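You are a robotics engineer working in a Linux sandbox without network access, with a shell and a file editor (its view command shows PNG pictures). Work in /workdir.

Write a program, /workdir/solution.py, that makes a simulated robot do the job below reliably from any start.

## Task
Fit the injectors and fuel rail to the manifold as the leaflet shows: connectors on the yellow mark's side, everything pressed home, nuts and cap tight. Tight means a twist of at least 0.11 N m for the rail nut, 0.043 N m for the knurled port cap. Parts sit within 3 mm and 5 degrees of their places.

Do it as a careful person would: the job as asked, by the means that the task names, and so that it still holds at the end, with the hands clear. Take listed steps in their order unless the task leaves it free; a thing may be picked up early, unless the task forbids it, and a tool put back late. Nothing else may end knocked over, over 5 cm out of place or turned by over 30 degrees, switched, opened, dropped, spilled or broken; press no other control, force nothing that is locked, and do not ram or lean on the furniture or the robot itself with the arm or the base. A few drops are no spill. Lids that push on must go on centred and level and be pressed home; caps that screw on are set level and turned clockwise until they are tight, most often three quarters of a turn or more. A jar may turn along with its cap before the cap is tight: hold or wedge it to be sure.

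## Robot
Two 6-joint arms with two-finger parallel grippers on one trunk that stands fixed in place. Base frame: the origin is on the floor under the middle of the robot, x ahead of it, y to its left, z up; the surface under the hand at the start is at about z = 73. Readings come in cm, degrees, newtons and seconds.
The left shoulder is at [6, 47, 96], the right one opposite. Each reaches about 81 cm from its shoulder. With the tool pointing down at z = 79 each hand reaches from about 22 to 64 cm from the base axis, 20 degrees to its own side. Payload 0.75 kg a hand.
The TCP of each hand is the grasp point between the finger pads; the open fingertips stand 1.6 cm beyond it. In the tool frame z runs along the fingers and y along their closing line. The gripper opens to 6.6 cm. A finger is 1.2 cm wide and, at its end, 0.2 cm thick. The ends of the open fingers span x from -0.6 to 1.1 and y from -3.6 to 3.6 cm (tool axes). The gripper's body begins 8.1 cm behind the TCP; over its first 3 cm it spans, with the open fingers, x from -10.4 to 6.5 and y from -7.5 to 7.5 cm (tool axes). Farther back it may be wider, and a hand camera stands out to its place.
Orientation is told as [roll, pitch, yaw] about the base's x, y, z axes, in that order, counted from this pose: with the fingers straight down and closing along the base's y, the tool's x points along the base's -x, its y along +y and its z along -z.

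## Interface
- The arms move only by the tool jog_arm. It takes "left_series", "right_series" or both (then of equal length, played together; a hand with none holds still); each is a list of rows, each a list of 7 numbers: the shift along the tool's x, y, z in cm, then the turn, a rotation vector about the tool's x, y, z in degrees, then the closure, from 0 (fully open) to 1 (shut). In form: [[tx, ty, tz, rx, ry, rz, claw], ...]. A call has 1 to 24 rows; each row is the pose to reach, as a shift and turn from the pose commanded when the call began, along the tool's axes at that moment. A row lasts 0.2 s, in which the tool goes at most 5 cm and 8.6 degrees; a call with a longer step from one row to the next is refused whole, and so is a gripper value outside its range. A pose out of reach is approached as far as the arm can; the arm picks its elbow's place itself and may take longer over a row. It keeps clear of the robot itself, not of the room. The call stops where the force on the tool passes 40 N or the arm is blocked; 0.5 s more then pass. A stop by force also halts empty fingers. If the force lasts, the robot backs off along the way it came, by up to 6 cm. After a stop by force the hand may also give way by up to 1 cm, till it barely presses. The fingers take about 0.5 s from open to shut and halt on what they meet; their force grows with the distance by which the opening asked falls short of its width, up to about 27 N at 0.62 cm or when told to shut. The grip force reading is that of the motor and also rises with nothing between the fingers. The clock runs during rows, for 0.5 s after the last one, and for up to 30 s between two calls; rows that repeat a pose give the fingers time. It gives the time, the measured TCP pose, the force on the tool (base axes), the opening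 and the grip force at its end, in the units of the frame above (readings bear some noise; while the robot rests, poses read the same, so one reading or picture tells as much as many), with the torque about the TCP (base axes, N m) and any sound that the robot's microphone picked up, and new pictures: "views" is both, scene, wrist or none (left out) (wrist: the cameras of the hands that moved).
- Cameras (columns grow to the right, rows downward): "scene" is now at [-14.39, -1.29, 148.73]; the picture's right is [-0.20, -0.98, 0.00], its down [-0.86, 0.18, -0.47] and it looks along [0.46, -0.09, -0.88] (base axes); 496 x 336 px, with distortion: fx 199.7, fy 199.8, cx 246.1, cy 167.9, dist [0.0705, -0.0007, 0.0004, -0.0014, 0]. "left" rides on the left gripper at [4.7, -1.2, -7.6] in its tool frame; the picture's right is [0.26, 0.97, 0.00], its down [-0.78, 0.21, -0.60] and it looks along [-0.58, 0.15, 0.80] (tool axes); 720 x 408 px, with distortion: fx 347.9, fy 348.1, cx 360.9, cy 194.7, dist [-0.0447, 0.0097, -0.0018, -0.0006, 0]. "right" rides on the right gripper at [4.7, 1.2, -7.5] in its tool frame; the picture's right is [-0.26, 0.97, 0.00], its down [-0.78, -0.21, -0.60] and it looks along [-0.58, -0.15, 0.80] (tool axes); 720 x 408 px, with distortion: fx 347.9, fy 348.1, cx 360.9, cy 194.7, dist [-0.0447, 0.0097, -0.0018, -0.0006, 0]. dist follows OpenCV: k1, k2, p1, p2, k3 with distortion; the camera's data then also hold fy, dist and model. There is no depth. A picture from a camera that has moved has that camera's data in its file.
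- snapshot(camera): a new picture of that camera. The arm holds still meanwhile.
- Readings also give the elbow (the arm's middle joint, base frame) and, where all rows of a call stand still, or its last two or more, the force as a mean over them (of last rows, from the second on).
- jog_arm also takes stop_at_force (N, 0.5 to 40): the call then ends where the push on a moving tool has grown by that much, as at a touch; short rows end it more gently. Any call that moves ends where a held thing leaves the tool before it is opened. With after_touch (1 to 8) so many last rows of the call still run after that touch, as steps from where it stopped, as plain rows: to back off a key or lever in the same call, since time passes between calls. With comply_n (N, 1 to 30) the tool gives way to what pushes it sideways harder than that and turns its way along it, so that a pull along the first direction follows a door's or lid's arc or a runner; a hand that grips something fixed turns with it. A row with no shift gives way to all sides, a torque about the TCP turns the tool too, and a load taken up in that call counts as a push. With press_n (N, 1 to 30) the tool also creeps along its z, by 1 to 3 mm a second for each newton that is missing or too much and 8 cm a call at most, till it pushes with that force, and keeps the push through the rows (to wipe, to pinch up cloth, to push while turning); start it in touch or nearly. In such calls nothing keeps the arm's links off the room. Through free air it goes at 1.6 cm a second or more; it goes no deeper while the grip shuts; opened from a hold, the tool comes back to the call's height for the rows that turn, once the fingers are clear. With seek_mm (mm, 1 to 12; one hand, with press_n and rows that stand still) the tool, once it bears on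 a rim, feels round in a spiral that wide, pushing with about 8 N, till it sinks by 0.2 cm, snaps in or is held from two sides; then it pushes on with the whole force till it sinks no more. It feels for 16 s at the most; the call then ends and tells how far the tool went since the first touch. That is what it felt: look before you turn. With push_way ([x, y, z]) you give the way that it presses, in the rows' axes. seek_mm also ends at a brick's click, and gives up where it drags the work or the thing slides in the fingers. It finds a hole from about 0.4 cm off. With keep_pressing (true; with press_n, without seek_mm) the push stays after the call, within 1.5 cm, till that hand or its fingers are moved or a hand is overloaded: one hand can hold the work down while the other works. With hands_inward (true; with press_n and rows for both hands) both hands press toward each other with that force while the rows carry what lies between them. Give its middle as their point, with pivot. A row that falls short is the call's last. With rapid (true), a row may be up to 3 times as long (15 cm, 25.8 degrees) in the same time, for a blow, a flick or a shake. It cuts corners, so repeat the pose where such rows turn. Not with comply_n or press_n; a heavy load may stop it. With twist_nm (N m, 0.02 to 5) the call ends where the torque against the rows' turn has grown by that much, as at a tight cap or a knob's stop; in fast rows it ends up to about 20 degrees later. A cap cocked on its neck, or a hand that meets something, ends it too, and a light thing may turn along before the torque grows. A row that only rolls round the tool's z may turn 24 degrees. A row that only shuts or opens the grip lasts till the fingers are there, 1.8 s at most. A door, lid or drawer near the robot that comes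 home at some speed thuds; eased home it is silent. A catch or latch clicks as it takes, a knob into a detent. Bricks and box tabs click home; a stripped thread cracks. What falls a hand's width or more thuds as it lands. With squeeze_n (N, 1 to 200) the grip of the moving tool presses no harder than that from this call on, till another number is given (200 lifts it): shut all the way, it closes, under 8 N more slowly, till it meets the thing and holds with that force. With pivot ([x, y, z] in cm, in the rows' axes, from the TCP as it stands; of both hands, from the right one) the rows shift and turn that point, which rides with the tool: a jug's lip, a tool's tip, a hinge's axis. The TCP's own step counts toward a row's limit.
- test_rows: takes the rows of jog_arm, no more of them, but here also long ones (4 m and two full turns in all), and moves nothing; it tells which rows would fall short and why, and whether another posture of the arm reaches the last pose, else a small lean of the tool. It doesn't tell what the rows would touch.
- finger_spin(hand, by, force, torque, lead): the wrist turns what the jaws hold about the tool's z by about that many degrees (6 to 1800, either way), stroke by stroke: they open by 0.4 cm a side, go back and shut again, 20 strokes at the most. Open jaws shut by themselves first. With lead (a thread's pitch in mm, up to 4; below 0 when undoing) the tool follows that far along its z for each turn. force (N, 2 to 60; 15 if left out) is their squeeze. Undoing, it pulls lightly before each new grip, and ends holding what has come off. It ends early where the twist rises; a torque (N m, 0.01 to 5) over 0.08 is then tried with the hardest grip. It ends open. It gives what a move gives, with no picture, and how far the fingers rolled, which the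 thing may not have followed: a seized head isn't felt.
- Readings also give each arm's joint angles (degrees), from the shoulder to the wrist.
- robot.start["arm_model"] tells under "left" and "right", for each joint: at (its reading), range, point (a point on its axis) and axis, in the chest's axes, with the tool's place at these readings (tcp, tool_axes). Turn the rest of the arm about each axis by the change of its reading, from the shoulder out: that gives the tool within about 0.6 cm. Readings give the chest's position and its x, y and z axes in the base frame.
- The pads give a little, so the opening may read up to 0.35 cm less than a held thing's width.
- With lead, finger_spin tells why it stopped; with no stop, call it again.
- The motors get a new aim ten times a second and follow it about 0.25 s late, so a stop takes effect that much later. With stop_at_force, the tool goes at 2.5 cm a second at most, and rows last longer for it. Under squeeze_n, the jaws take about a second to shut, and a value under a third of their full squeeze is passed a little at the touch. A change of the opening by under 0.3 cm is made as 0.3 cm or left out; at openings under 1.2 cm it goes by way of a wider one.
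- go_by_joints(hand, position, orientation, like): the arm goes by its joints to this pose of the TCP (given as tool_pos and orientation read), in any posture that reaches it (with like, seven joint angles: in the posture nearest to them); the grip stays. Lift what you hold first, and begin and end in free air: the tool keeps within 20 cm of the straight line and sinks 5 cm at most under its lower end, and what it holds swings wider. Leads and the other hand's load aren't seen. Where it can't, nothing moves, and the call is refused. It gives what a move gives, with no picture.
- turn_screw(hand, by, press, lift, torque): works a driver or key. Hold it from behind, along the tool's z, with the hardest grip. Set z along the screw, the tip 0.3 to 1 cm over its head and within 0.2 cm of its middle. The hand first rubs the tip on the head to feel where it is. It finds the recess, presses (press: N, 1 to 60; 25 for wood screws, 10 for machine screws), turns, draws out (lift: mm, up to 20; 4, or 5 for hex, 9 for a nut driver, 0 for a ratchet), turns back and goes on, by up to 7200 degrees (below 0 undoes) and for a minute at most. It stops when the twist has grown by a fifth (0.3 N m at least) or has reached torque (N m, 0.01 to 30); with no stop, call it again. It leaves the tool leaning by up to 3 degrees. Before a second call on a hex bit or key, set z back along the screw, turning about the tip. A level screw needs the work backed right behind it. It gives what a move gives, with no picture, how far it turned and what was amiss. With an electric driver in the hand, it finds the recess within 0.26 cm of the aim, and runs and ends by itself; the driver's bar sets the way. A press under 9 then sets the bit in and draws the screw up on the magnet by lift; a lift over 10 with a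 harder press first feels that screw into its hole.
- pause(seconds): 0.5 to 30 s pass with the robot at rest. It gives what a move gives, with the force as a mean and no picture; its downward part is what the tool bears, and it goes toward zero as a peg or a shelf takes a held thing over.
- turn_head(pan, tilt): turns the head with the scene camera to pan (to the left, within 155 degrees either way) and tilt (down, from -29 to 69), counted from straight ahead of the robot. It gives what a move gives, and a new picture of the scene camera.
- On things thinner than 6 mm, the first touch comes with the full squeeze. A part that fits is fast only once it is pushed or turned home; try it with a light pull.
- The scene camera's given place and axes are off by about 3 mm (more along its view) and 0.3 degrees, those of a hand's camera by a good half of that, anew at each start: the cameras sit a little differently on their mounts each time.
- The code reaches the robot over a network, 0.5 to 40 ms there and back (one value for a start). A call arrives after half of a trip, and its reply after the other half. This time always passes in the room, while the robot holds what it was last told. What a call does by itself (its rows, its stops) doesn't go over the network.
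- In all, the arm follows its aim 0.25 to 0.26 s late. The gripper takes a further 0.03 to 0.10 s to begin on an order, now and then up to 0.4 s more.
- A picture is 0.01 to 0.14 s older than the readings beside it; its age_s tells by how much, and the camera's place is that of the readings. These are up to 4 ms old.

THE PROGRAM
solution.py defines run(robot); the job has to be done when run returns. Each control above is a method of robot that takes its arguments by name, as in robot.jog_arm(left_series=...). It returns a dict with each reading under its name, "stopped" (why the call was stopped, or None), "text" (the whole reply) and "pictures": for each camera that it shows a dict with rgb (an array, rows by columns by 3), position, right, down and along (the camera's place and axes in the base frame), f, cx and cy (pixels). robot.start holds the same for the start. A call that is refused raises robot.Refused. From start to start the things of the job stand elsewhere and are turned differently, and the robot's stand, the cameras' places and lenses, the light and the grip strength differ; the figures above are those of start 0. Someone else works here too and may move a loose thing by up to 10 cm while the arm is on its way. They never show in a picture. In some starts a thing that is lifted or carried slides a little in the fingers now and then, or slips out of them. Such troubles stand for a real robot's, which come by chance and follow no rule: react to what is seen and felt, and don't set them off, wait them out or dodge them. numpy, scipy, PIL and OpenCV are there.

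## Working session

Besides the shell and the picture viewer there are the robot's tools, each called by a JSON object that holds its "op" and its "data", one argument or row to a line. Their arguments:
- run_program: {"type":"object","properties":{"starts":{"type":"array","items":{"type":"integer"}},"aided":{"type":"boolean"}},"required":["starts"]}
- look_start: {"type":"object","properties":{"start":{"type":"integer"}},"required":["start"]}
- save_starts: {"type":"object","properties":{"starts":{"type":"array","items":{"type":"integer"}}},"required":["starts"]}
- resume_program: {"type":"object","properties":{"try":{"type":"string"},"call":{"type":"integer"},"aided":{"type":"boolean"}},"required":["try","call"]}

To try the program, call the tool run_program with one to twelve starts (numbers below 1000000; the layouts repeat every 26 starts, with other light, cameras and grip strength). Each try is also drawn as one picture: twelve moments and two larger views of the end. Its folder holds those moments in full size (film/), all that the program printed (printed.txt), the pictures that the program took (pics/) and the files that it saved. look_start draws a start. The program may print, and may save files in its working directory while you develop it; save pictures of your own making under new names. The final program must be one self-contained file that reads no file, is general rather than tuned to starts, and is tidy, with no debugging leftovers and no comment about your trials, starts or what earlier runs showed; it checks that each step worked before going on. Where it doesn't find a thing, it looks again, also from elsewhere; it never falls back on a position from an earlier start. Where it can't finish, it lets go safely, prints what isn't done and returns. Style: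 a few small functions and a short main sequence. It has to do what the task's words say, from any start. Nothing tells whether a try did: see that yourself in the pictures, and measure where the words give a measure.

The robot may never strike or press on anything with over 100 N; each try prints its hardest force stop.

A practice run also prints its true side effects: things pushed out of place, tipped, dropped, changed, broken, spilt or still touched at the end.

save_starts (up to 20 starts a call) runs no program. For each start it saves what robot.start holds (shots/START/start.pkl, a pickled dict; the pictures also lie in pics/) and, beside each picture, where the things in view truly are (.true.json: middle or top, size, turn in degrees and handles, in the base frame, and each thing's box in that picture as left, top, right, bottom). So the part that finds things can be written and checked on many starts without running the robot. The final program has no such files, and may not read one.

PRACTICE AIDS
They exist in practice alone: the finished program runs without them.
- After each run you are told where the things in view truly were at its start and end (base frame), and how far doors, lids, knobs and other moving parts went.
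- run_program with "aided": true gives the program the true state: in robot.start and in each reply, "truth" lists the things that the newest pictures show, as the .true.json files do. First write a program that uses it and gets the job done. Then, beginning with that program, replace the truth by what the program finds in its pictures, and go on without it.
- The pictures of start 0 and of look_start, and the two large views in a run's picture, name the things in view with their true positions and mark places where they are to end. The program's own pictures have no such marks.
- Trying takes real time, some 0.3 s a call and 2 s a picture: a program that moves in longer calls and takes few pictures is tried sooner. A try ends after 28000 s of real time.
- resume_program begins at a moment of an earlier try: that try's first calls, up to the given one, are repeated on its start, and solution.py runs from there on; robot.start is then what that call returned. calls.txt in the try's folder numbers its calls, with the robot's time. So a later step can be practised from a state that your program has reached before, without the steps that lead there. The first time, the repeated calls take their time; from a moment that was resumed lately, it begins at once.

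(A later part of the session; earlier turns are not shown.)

```bash
cd /workdir; ls; ls src dev | head -200; wc -l src/*
```

```text
__pycache__
dev
pics
runs
shots
solution.py
src
start0
v
dev:
P.pkl
P2.pkl
Tinj0.pkl
Tinj1.pkl
ba.py
base0.py
build.py
calls.py
caps.pkl
check.pkl
devtail.py
e40.py
e41.py
e42.py
e43.py
ed.py
endtilt.py
env.py
final.py
firstck.py
go.sh
hand.pkl
hand32.pkl
hard.sh
hook_tumble.py
hooks.py
hover.pkl
hyp0.pkl
hyp1.pkl
inj.pkl
ins0.pkl
ins1.pkl
insp.pkl
kin.py
lib.py
lint.py
mkcheck.py
mkhand.py
mkhover.py
mkinsp.py
mkseat.py
mktumble.py
n.sh
rail.pkl
reg.pkl
replay.py
resume.txt
run1.py
seat.pkl
show.py
slips.py
src_029
src_030
src_032
src_034
src_036
src_036b
src_038
src_039
src_040
src_042
src_old
t1.py
t10.py
t100.py
t101.py
t102.py
t103.py
t104.py
t105.py
t106.py
t11.py
t110.py
t111.py
t112.py
t113.py
t114.py
t115.py
t116.py
t117.py
t118.py
t119.py
t12.py
t13.py
t14.py
t15.py
t16.py
t17.py
t18.py
t19.py
t2.py
t20.py
t21.py
t22.py
t23.py
t24.py
t25.py
t26.py
t27.py
t28.py
t29.py
t3.py
t30.py
t31.py
t32.py
t33.py
t34.py
t35.py
t36.py
t4.py
t40.py
t41.py
t42.py
t43.py
t44.py
t45.py
t46.py
t5.py
t50.py
t51.py
t52.py
t53.py
t54.py
t55.py
t56.py
t57.py
t58.py
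t59.py
t6.py
t60.py
t61.py
t62.py
t63.py
t64.py
t65.py
t66.py
t67.py
t68.py
t69.py
t7.py
t70.py
t71.py
t72.py
t73.py
t74.py
t75.py
t76.py
t77.py
t78.py
t79.py
t8.py
t80.py
t81.py
t82.py
t83.py
t84.py
t85.py
t86.py
t87.py
t88.py
t89.py
t9.py
t90.py
t91.py
t92.py
t93.py
t94.py
t95.py
t96.py
t97.py
t98.py
t99.py
track.py
tumble.pkl
verify.py
vis0.py
x1.py
x2.py
x3.py
zoom.py

src:
a_geometry.py
b_shapes.py
c_vision.py
d_kinds.py
e_arm.py
f_bench.py
g_plan.py
h_handle.py
i_steps.py
  106 src/a_geometry.py
  244 src/b_shapes.py
  215 src/c_vision.py
  293 src/d_kinds.py
  360 src/e_arm.py
  157 src/f_bench.py
  178 src/g_plan.py
  370 src/h_handle.py
  109 src/i_steps.py
 2032 total
```

```bash
cd /workdir; cat src/h_handle.py
```

```text
# ---------------------------------------------------------------- taking, carrying and setting down

def close_on(arm, thing, T, width, within=0.1):
    """Come down to a tool pose and shut the fingers on a thing that is about this wide."""
    if apart(arm.pose[:2, 3], T[:2, 3]) > 2.5 * within:
        arm.settle(lifted(0.6, T), 0.3)
    arm.settle(T, within)
    arm.fingers(0, thing.kind.squeeze)
    if not -0.7 < arm.width - width < 0.65:
        note("width", arm.width, width)
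        raise Trouble(f"the fingers missed the {thing.kind.name}")


def approach(bench, thing, move):
    """Bring the open hand just over its grip on a loose thing, aiming by close pictures."""
    arm = bench.use(move.arm)
    thing.pose, views = move.source, []
    arm.travel(thing.pose @ move.grip @ at(0, 0, -5), move.width + SLACK)
    for near in (at(0, 0, -1.5), EYE):
        views.append(arm.snap())
        T, match = fit_edges(views, thing.shape, thing.pose, (1, 0.15), blockers=bench.others(thing))
        score = colour_scores(views, thing.shape, T[None], exact=True)[0]
        note("hover", match, score, T[:3, 3] - thing.pose[:3, 3], rotation_of(T @ inv(thing.pose)))
        if match < 0.3 or match + score < 0.7:
            raise Trouble(f"the {thing.kind.name} is no longer where it was")
        thing.pose = T
        arm.slide(lifted(0.6, thing.pose @ move.grip @ near))
    return arm


def drag(bench, thing):
    move = plan_drag(bench, thing)
    arm = approach(bench, thing, move)
    arm.fingers(0.1)
    arm.settle(lifted(0.3, thing.pose @ move.grip))
    way = np.linspace(0, (move.target - thing.pose)[:3, 3] * (1, 1, 0), 20)
    for part in np.array_split(way, 10):  # dbg
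        arm.follow(arm.joints(at(part - PRESS * UP) @ thing.pose @ move.grip), 0.4)
        note("drag", (arm.pose - thing.pose @ move.grip)[:3, 3], arm.force, peek(arm, thing))
    arm.slide(lifted(3, arm.pose))


PRESS = 0.8


def pick_up(bench, thing, move, lift=3):
    arm = approach(bench, thing, move)
    close_on(arm, thing, thing.pose @ move.grip, move.width)
    off = inv(move.grip) @ inv(thing.pose) @ arm.pose
    note("shut", arm.width, arm.reply[arm.side + "_grip_force"], off[:3, 3], rotation_of(off))
    arm.held, arm.grip = thing, move.grip @ at(off[:3, 3] * (1, 0, 1)) @ ry(rotation_of(off)[1])
    arm.slide(lifted(lift, arm.pose))
    sense_grip(arm, arm.snap())


def take(bench, thing, seat, **wishes):
    """Plan a move and pick the thing up for it; one that cannot be gripped is drawn out for the next attempt."""
    try:
        move = plan(bench, thing, seat, **wishes)
    except Trouble:
        drag(bench, thing)
        raise
    pick_up(bench, thing, move)
    return move


def sense_grip(arm, view):
    """Correct how the thing sits in the fingers, where it may have slid."""
    thing, shape = arm.held, arm.held.shape
    if abs(arm.grip[2, 1]) > 0.2:       # pinched askew, only to be put down again
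        return
    frame = at(carry(arm.grip, (PAD_X, 0, 1.3))) @ rz(yaw_of(arm.grip @ rz(90)) - 90)
    view.pose = inv(frame) @ arm.grip @ arm.mount
    rock = 4 if thing.kind in (INJECTOR, REGULATOR) else 1
    slip = np.array((rock, 10, 1 if thing.kind.is_round else 6, 0.35, 0.06, 0.35))
    slid = twist(RANDOM.normal(size=(5, 300, 6)) * np.linspace(0, 1.6, 300)[:, None] * slip) @ inv(frame)
    starts = [inv(frame), search([view], shape, slid[0], slip / 2, -99)[0]]
    starts += [poses[edge_scores(view, shape, poses).argmax()] for poses in slid]

    def refined(T):
        T, match = fit_edges([view], shape, T, (rock, 3, 2, 0.12, 0.05, 0.12), np.zeros(3), reaches=(7, 4, 3))
        change = np.r_[rotation_of(T @ frame), (T @ frame)[:3, 3]]
        return T, match + 0.4 * colour_scores([view], shape, T[None], True)[0] - 0.06 * np.linalg.norm(change / slip)

    T, score = max(map(refined, starts), key=score_of)
    note("in hand" if np.abs(rotation_of(T @ frame)).max() < 6 and apart((T @ frame)[:3, 3], 0) < 0.3 else "SLID", score, (T @ frame)[:3, 3], rotation_of(T @ frame))
    arm.grip = inv(frame @ T) @ arm.grip
    thing.pose, view.pose = arm.pose @ inv(arm.grip), arm.pose @ arm.mount
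    note("   in hand", round(tilt_of(thing.pose)), tell(thing))


def sense_shift(bench, view, kind, place):
    """How far what bears this kind of thing is seen from where the arm's readings put it, about this place."""
    base = bench.all(RAIL if kind in (REGULATOR, CAP) else MANIFOLD)[0]
    T, match = fit_edges([view], base.shape, base.pose, (0.3, 0.15), place, bench.others(base))
    shift = T @ inv(base.pose)
    note("manifold", match, carry(shift, place) - place, rotation_of(shift))
    return shift if match > 0.35 else EYE


def let_go(arm):
    if arm.is_shut:
        arm.held = None
        arm.fingers(arm.opening + SLACK + 0.1)
        arm.slide(lifted(3, arm.pose))


def lay(arm, target):
    """Put the held thing down on the table, and let it come to rest between the fingers."""
    arm.travel(lifted(3, target @ arm.grip))
    sense_grip(arm, arm.snap())
    arm.settle(lifted(0.6, target @ arm.grip), 0.2)
    arm.nudge(-0.4 * UP, -0.7 * UP)
    arm.held.pose, arm.held = target, None
    for wider in (0.6, 0, 1.8):
        arm.fingers(min(arm.opening + wider, WIDE))
    arm.slide(lifted(3, arm.pose))


def free_hand(bench):
    arm = bench.busy
    if arm.held and not arm.held.fitted:
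        lay(arm, plan_aside(bench, arm))
    let_go(arm)


def right_rail(bench, rail):
    """Bring a fallen rail a step nearer to standing upright."""
    move = plan_roll(bench, rail)
    pick_up(bench, rail, move, 0 if move.is_last else 3)
    if move.is_last:
        move.arm.follow(move.arm.joints(rolling(rail.pose) @ move.arm.grip), 1)
        let_go(move.arm)
    else:
        lay(move.arm, move.target)


def fetch(bench, step, seat, stroke=0):
    """Bring a loose part over the seat; gives the pose in which the hand can set it there."""
    for _ in range(7):
        thing = bench.work = bench.seek(step.kind, seat[:3, 3])
        if step.kind is RAIL and tilt_of(thing.pose) > 60:
            right_rail(bench, thing)
            continue
        move = take(bench, thing, seat, stroke=stroke)
        if move.is_last:
            move.arm.travel(lifted(step.entry + 3, move.target @ move.arm.grip))
            return move.target
        lay(move.arm, move.target)
    raise Trouble(f"the {step.kind.name} could not be got into a useful grip")


def hover(bench, step, seat, heights, aside=(0, 0, 0)):
    """Bring the held part down through these heights over where it meets its seat; gives the seat as it is seen."""
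    arm, thing = bench.busy, bench.busy.held
    for height in heights:
        view = arm.snap()
        sense_grip(arm, view)
        T = (seat @ arm.grip)[None]
        if arm.margin(T) < -3 or arm.room(T, skip=[thing]) < -0.55:
            raise Trouble(f"the {thing.kind.name} has slid too far in the fingers")
        target = sense_shift(bench, view, thing.kind, seat[:3, 3] + step.entry * UP) @ seat
        arm.settle(lifted(step.entry + height, at(aside) @ target @ arm.grip), 0.2 if height > 0.6 else 0.07)
    return target


def lower(bench, step, seat):
    """Lower the held part into its seat."""
    arm, thing, drift = bench.busy, bench.busy.held, np.zeros(3)
    for attempt in range(5):
        target = hover(bench, step, seat, (1.0, 0.3)[attempt > 0:], -drift)
        for drop in (min(step.entry - step.depth + 0.35, 1.25), 0.5):
            arm.nudge(*np.outer(np.linspace(0, drop, 7)[1:], -UP))
            sense_grip(arm, arm.snap())
            left = thing.middle - carry(target, thing.shape.middle)
            note("lowered", left, arm.force)
            if not step.caught < left[2] < step.entry - 0.2:
                break
        if left[2] < step.caught and np.hypot(*left[:2]) < min(0.5 * step.entry, 0.5):
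            thing.fitted = True
            if left[2] > step.depth + 0.25:
                arm.slide(lifted(step.depth - left[2], arm.pose), 0.5)
            return
        drift = np.clip(drift + 0.4 * left * (1, 1, 0), -0.15, 0.15)
        arm.slide(lifted(step.entry + 0.6 - left[2], arm.pose))
    raise Trouble(f"the {step.kind.name} does not go into its seat")


def insert(bench, step, seat):
    lower(bench, step, fetch(bench, step, seat))


def start_thread(bench, step, seat):
    """Fetch a part, set it on its thread and turn it till it holds against a light pull."""
    seat = fetch(bench, step, seat, stroke=60)
    arm, thing = bench.busy, bench.busy.held
    for attempt in range(5):
        target = hover(bench, step, seat, (1.2, 0.5)[attempt > 0:])
        arm.nudge(*np.outer(np.linspace(0.2, 1.6, 8), -UP))
        arm.swing(target[:3, 3], -60, -0.2)
        height = arm.pose[2, 3]
        note("set down", (thing.pose - target)[:3, 3], arm.force)
        arm.slide(lifted(0.7, arm.pose), 0.3)
        note("pulled", arm.pose[2, 3] - height, arm.force)
        if arm.pose[2, 3] < height + 0.3:
            thing.fitted = True
            arm.slide(lifted(height - arm.pose[2, 3], arm.pose))
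            let_go(arm)
            thing.pose = lifted(step.depth, seat)
            return
        arm.slide(lifted(1, arm.pose))
        arm.swing(target[:3, 3], 60)
    raise Trouble(f"the {step.kind.name} does not catch its thread")


# ---------------------------------------------------------------- pressing and turning what is on its seat

PRESSING = np.array([ry(-lean) @ DOWN @ rz(roll) @ at(-PAD_X - 0.45 * np.cos(np.radians(roll)), 0, -TIP_Z)
                     for lean in (8, 16, 24, 32, 40) for roll in (0, 180)])
FIRM = 27       # newtons, for a push fit


def check_seat(bench, step, thing, seat):
    """Look whether a part is on its seat, and how it stands there."""
    kind, others = step.kind, bench.others(thing)
    let_go(bench.busy)
    views = bench.look(carry(seat, kind.shape.bounds[1] * UP), 15 + 0.3 * kind.size, thing)
    for view in views:
        view.pose = inv(sense_shift(bench, view, kind, seat[:3, 3])) @ view.pose
    lean = 12 if kind is SEAL else 1.5
    height, yaw, tilt = RANDOM.uniform(0, (step.depth, 360 * (kind is not RAIL), 2 * lean), (200, 3)).T
    poses = lifted(height + step.entry, seat) @ rz(yaw) @ rx(tilt) @ at(0, 0, -step.entry)
    shares = share_of(kind.colour, views, [view.free for view in views], carry(poses, kind.patch[:100]))
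    T, match = max((fit_edges(views, kind.shape, T, (lean, lean, 4, 0.05, 0.05, 0.1), carry(T, step.entry * UP), others)
                    for T in [seat, *poses[np.argsort(-shares)[:7]]]), key=score_of)
    thing.fitted = shares.max() > 0.3 and match > (0.42 if kind is RAIL else 0.53)
    thing.pose = T if thing.fitted else thing.pose
    note("check seat", kind.name, thing.fitted, len(views), shares.max(), match, (T - seat)[:3, 3], round(tilt_of(T)), yaw_of(inv(seat) @ T), tell(thing))
    if not thing.fitted:
        raise Trouble(f"the {kind.name} is not on its seat")


def reach_over(bench, thing, move):
    """Bring the open hand over a thing on its seat; gives the thing's pose as it is seen."""
    arm = bench.use(move.arm)
    arm.travel(lifted(3, thing.pose @ move.grip), move.width + SLACK)
    return sense_shift(bench, arm.snap(), thing.kind, thing.middle) @ thing.pose


def press_top(bench, thing, point, opening, force):
    """Press on a point on top of a thing with the corners of the fingertips, and feel that it is down."""
    poses = at(point) @ SPINS[:, None] @ PRESSING
    costs = np.array([arm.effort(poses, opening, [thing]) + 0.3 * (arm is not bench.busy)
                      + 0.003 * np.abs(arm.joints(poses) - arm.q).max(-1) for arm in bench.arms])
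    a, k, g = cheapest(costs, f"no hand has room to press on the {thing.kind.name}")
    arm, T = bench.use(bench.arms[a]), poses[k, g]
    arm.travel(lifted(2.5, T), opening + 2)
    T = sense_shift(bench, arm.snap(), thing.kind, point) @ T
    note("before press", tell(thing))
    arm.fingers(opening)
    arm.settle(lifted(0.8, T))
    arm.nudge(-0.2 * UP, -0.4 * UP)
    height = arm.push(carry(arm.pose @ inv(T), point), force, 0.6) - T[2, 3]
    note("pressed", height, "tilt", 180 - tilt_of(T))
    arm.slide(lifted(2.5, T))
    if not -0.6 < height < 0.3:
        raise Trouble(f"the {thing.kind.name} is not down on its seat")


def press_seal(bench, step, seal, seat):
    """Push the seal in while the fingers keep it level, then press it home."""
    if bench.busy.held:
        bench.busy.fingers(0, 12)
        bench.busy.push(seal.middle, 14, 0.4)
    let_go(bench.busy)
    seal.pose = seat
    press_top(bench, seal, carry(seat, (0, 0, 1.1)), 1.1, FIRM - 5)


def press_rail(bench, step, rail, seat):
    if bench.busy.held:
        bench.busy.push(carry(bench.busy.pose, (PAD_X, 0, 1)), 10, 0.6)
    let_go(bench.busy)
    rail.pose = seat
    for y in sorted((-11, 11), key=lambda y: -y * bench.busy.sign):
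        press_top(bench, rail, carry(seat, (0, y, RAIL_TOP)), 0.6, FIRM)


def regrip(bench, thing, pose, angle=0):
    """Take a new hold of a thing that stands loose on its seat; tells how much of the angle that hold can turn."""
    let_go(bench.busy)
    thing.pose = lifted(0.1, pose)
    move, part = plan_stroke(bench, thing, angle)
    seen = reach_over(bench, thing, move)
    close_on(move.arm, thing, seen @ move.grip, move.width)
    move.arm.held, move.arm.grip, thing.pose = thing, inv(seen) @ move.arm.pose, seen
    return part


def snap_in(bench, step, thing, seat):
    """Push a part down till it is heard to snap home."""
    if not bench.busy.held:
        regrip(bench, thing, seat)
    for extra in (0, 2, 4):
        bench.busy.push(thing.pose[:3, 3], FIRM + extra, 0.7)
        if bench.has_snapped:
            return
    raise Trouble(f"the {thing.kind.name} does not snap home")


def turn_injector(bench, step, injector, seat, angle):
    """Turn an injector on its seat by the angle or a part of it; one that has snapped home is drawn out first."""
    part, turned = regrip(bench, injector, seat @ rz(-angle), angle), 0
    arm, start = bench.busy, bench.busy.pose
    if bench.has_snapped:
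        arm.pull()
        injector.fitted = False
        bench.sounds.clear()
        lower(bench, step, seat @ rz(part - angle))
        return part
    for _ in range(3):
        if abs(part - turned) > (0.7 if part == angle else 5):
            arm.swing(injector.pose[:3, 3], part - turned)
            turned = yaw_of(arm.pose @ inv(start))
    return turned


def press_injector(bench, step, injector, seat):
    """Turn the injector till its connector is seen to face the yellow mark's side, then push it home."""
    angle = yaw_of(inv(injector.pose) @ seat)
    for attempt in range(10):
        if abs(angle) < 8 or bench.has_snapped:
            check_seat(bench, step, injector, seat)
            angle = yaw_of(inv(injector.pose) @ seat)
        if abs(angle) < 1.6 + 0.2 * attempt:
            press_top(bench, injector, carry(injector.pose, (0, 0, 7)), 0.1, FIRM)
            if not bench.has_snapped:
                snap_in(bench, step, injector, seat)
            return
        angle -= turn_injector(bench, step, injector, seat, angle)
        note("to turn", angle)
    raise Trouble("the injector does not turn to the yellow mark's side")


def screw_down(bench, step, thing, seat, pitch, torque):
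    """Turn a part clockwise, stroke by stroke, till it has withstood this torque three times running."""
    move, angle = plan_stroke(bench, thing, -120)
    arm, way, resisted = move.arm, (thing.pose - seat)[2, 3], 0
    home = lifted(-way, reach_over(bench, thing, move))
    while resisted < (3 if way < 0.1 else 8):
        if way < -5 * pitch:
            raise Trouble(f"the {thing.kind.name} does not get tight")
        T = lifted(max(way, 0), home @ move.grip)
        close_on(arm, thing, T, move.width, 0.2)
        start = arm.pose
        log = [feel(arm, start, home)]  # dbg
        arm.swing(home[:3, 3], angle, twist_nm=0.03 + torque / 3)
        log += [feel(arm, start, home)]  # dbg
        resisted = resisted + 1 if arm.reply["stopped"] or arm.torque[2] > torque + 0.15 else 0
        if resisted and yaw_of(arm.pose @ inv(start)) > angle + 15:
            arm.swing(home[:3, 3], -20, twist_nm=torque)
            log += [feel(arm, start, home)]  # dbg
        way += pitch * yaw_of(arm.pose @ inv(start)) / 360
        arm.fingers(move.width + SLACK)
        note("stroke", way, *log)
        arm.swing(home[:3, 3], -yaw_of(arm.pose @ inv(T)), 0.6)
    if way > 0.2:
        raise Trouble(f"the {thing.kind.name} binds before it is down")
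```

```bash
cd /workdir; cat src/g_plan.py
```

```text
# ---------------------------------------------------------------- choosing arm and grip

@dataclass
class Move:
    arm: Arm
    width: float
    source: np.ndarray      # the thing's pose now; a round thing may count as turned about its axis
    grip: np.ndarray
    target: np.ndarray
    is_last: bool = True


def cheapest(costs, complaint):
    if np.isinf(costs.min()):
        raise Trouble(complaint)
    return np.unravel_index(costs.argmin(), costs.shape)


def efforts(arms, thing, poses, grips, count=0):
    """The effort for each pose of the thing, each arm and each grip; after setbacks, chance has a say."""
    costs = np.empty(poses.shape[:-2] + (len(arms), len(grips)))
    for (a, arm), width in product(enumerate(arms), set(grips.width)):
        alike = grips.width == width
        costs[..., a, alike] = arm.stroke_effort(poses[..., None, :, :] @ grips.pose[alike], width + SLACK, [thing], count)
    return costs + grips.risk + RANDOM.uniform(0, 0.3 * thing.setbacks, costs.shape)


def odd_grips(arms, thing, poses):
    """The easiest of many grips that pinch a thing askew, for where square ones lack room or reach."""
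    def easiest(grips, count):
        return grips[np.argsort(efforts(arms, thing, poses, grips).min((0, 1)))[:count]]

    holds = []
    for _ in range(20):
        grips = thing.kind.grips[RANDOM.integers(len(thing.kind.grips), size=6000 // len(poses))]
        change = twist(RANDOM.uniform(-1, 1, (len(grips), 6)) * (32, 8, 32, 0.1, 0, 0.1), (PAD_X, 0, 1.1))
        grips.pose, grips.risk, grips.is_spare = grips.pose @ change, 8.5 * (1 - change[:, 1, 1]), True
        holds.append(easiest(grips, 50))
    return easiest(thing.kind.keeping_clear(holds), 30)


def stopovers(bench, thing, rests):
    """Free places where the thing could be put down on the table."""
    kind, n = thing.kind, 1500
    places = RANDOM.uniform((25, -45, 0), (60, 45, 0), (n, 3)) * RANDOM.choice([(1, 1, 1), (1, 0.3, 1)], n)
    poses = at(places) @ kind.strewn(n, rests)
    points = carry(poses, kind.shape.probes)
    free = clearance(bench.others(thing), points * (1, 1, 0) + (TABLE + 1.5) * UP, np.zeros(1), floor=-99) > 2.4
    may_roll = kind.is_round & (tilt_of(poses) > 10)
    return poses[free & (bench.inset(points).min(1) > 2.5 + 6 * may_roll)][:60 if kind.is_round else 150]


def is_cramped(arms, thing, obstacle):
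    """Whether this further obstacle would leave no good way to take the thing."""
    grips, poses = thing.kind.grips, thing.pose @ SPINS
    tools = (poses[:, None] @ grips.pose)[efforts(arms, thing, poses, grips).min(1) < 4]
    points, radii = hand_balls(grips.width[0] + SLACK)
    return not len(tools) or clearance([obstacle], carry(tools, points), radii, floor=-99).max() < 1


def plan(bench, thing, seat, stroke=0, by_table=False):
    """The next move that brings the thing to its seat, by way of the table if need be.

    From the seat, the hand is to have room for a clockwise stroke of so many degrees.
    """
    def least(poses, count=0, extra=0.0):
        """For each row of poses, each arm and each grip: the least effort, and the pose that has it."""
        costs = efforts(arms, thing, poses, grips, count) + np.reshape(extra, (-1, 1, 1))
        return costs.min(1), costs.argmin(1)

    arms, kind, grips = bench.arms, thing.kind, thing.kind.grips
    spins = SPINS if kind.is_round else EYE[None]
    ways = spins if kind is RAIL else SPINS
    to_turn = np.sqrt(np.abs(yaw_of(ways))) / 10 * (kind is INJECTOR)
    here, there = (thing.pose @ spins)[None], (seat @ ways)[None]
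    if least(here)[0].min() > 2 and kind is not RAIL:
        grips = np.concatenate([grips, odd_grips(arms, thing, here[0])]).view(np.recarray)
    (take, take_as), (put, put_as) = least(here), least(there, stroke // 15, to_turn)
    sight = grips.pose[:, 2, :3] @ unit(arms[0].mount[:3, 3] - (PAD_X, 0, 1.2))
    slant = 1 + grips.pose[:, 2, 2] + 5 * np.abs(sight - (0.9 if kind is INJECTOR else 1))
    put = np.where(grips.is_spare, np.inf, put + slant * (2 if stroke else 1))
    if by_table or (take + put).min() > put.min() + 3:
        stops = stopovers(bench, thing, kind.rests[:2])[:, None] @ spins[::2]
        (costs, costs_as), onward = least(stops), put[0]
        for _ in range(3):
            values = 3 + (costs + onward).min((1, 2), initial=30 if by_table else np.inf)[:, None, None]
            onward = np.minimum(put[0], (costs + values).min(0, initial=np.inf))
        put, put_as, there = np.r_[put, costs + values], np.r_[put_as, costs_as], [*there, *stops]
        put[0] = np.inf if by_table else put[0]
    k, a, g = cheapest(take + put, f"there is no way to get hold of the {kind.name}")
    note("plan", kind.name, arms[a].side, "direct" if k == 0 else "relay", "cost", take[0, a, g], put[k, a, g], "pitch", 180 - tilt_of(grips.pose[g]), "top", bool(grips.pose[g][2, 0] > 0), "hold", f"w{grips.width[g]:.2f}s{grips.risk[g]:.1f}")
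    source, target = here[0, take_as[0, a, g]], there[k][put_as[k, a, g]]
    return Move(arms[a], grips.width[g], source, grips.pose[g], target, k == 0)


def rolling(T):
    """The poses through which a fallen rail rolls on the table, nearly a quarter turn toward upright."""
    poses = T[..., None, :, :] @ ry(np.arange(0, 81, 5))
    heights = poses[..., 2:3, 3] - carry(poses, RAIL.shape.corners)[..., 2].min(-1, keepdims=True)
    shifts = heights * UP + np.radians(5) * np.cumsum(heights, -2) * np.cross(poses[..., :3, 1], UP)
    return at(shifts - shifts[..., :1, :]) @ poses


def is_open(bench, thing, paths):
    """Along which of these paths the thing stays on the table and clear of all others."""
    points = carry(paths, thing.shape.probes).reshape(len(paths), -1, 3)
    return np.minimum(clearance(bench.others(thing), points, np.zeros(1), floor=-99), bench.inset(points).min(1)) > 0.6


def plan_roll(bench, rail):
    """The move that rolls a fallen rail by a bracket, or else one that takes it to where there is room for that."""
    arms, grips = bench.arms, RAIL.keeping_clear(BRACKETS)
    stops = np.r_[[rail.pose], stopovers(bench, rail, ry((-90, 180)))]
    paths = rolling(stops)[:, ::4]
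    onward = np.where(is_open(bench, rail, paths), efforts(arms, rail, paths[:, -1], RAIL.grips).min((1, 2)) / 4, np.inf)
    total = efforts(arms, rail, paths, grips).max(1) + onward[:, None, None]
    is_ready = total[0].min() < 3
    if not is_ready:
        grips = RAIL.grips
        costs = efforts(arms, rail, stops, grips)
        total = costs[0] + costs + 3 * total.min((1, 2), keepdims=True)
    k, a, g = cheapest(total[:1] if is_ready else total, "there is no room to set the rail upright")
    note("plan roll", arms[a].side, is_ready, total[k, a, g], tilt_of(rail.pose), tilt_of(stops[k]))
    return Move(arms[a], grips.width[g], rail.pose, grips.pose[g], stops[k], is_ready)


def fingertip_on(arm, thing, place):
    """The tool pose with the most room that has a corner of the shut fingertips on top of a thing, over a place."""
    top, turns = at(*place[:2], carry(thing.pose, thing.shape.corners)[:, 2].max()), SPINS @ DOWN
    for spread in (25, 12, 6, 3, 1):
        turns = (turn(RANDOM.normal(size=(60, len(turns), 3)) * spread) @ turns).reshape(-1, 4, 4)
        poses = top @ turns @ at(0.45 * np.sign(turns[:, 2, 0]) - PAD_X, 0, -TIP_Z)
        room = arm.room(poses, 0.1, [thing]) + np.minimum(arm.margin(poses), 0)
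        turns = turns[np.argsort(-room)[:24]]
    note("fingertip", room.max(), arm.joints(poses[room.argmax()]))
    return poses[cheapest(np.where(room > -0.55, -room, np.inf), f"the {thing.kind.name} is out of reach")]


def plan_drag(bench, thing):
    """The move that draws a thing over the table to where it can be gripped."""
    arm = min(bench.arms, key=lambda a: apart(a.shoulder, thing.middle))
    way, length = grid(range(0, 360, 15), (4, 8, 12))
    paths = at(rz(way)[:, None, :3, 0] * np.outer(length, np.linspace(0.1, 1, 10))[..., None]) @ thing.pose
    costs = efforts([arm], thing, paths[:, -1:] @ SPINS[::2], thing.kind.grips).min((1, 2, 3)) + length / 4
    k, = cheapest(np.where(is_open(bench, thing, paths), costs, np.inf), f"the {thing.kind.name} is hemmed in")
    note("plan drag", way[k], length[k], costs[k])
    T = fingertip_on(arm, thing, thing.middle - 0.45 * rz(way[k])[:3, 0])
    return Move(arm, 0, thing.pose, inv(thing.pose) @ T, paths[k, -1], False)


def plan_aside(bench, arm):
    """A pose on the table in which the held thing can be put down, at rest if the grip allows it."""
    hanging = turn(rotation_of(DOWN @ inv(arm.grip)))
    for rests in (arm.held.kind.rests[:1], arm.held.kind.rests[:2], [hanging]):
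        spins = SPINS if arm.held.kind.is_round else EYE
        stops = (stopovers(bench, arm.held, rests)[:, None] @ spins).reshape(-1, 4, 4)
        costs = arm.effort(stops @ arm.grip, arm.opening + SLACK, [arm.held])
        if np.any(costs < 5):
            return stops[(costs + 0.02 * apart(stops[:, :3, 3], arm.held.middle)).argmin()]
    raise Trouble(f"there is no room to put down the {arm.held.kind.name}")


def plan_stroke(bench, thing, angle):
    """A grip from which an upright thing can be turned by this angle or a good part of it, and that part."""
    grips = thing.kind.holds[0]
    grips = grips[(grips.pose[:, 2, 2] < -0.65) & (np.abs(grips.pose[:, 1, 1]) > 0.99)]
    poses = at(thing.pose[:3, 3]) @ SPINS[::-1 if angle > 0 else 1]
    extra = 0.5 * (1 + grips.pose[:, 2, 2]) + [[0.1 * (arm is not bench.busy)] for arm in bench.arms]
    for count in range(min(8, int(abs(angle) / 15) + 1), 0, -1):
        costs = efforts(bench.arms, thing, poses, grips, count) + extra
        if costs.min() < 0.5 + 3 / count:
            k, a, g = np.unravel_index(costs.argmin(), costs.shape)
            note("plan stroke", bench.arms[a].side, costs.min(), 180 - tilt_of(grips.pose[g]), count)
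            move = Move(bench.arms[a], grips.width[g], thing.pose, inv(thing.pose) @ poses[k] @ grips.pose[g], thing.pose)
            return move, np.clip(angle, -15 * count, 15 * count)
    raise Trouble(f"no hand has room to turn the {thing.kind.name}")
```

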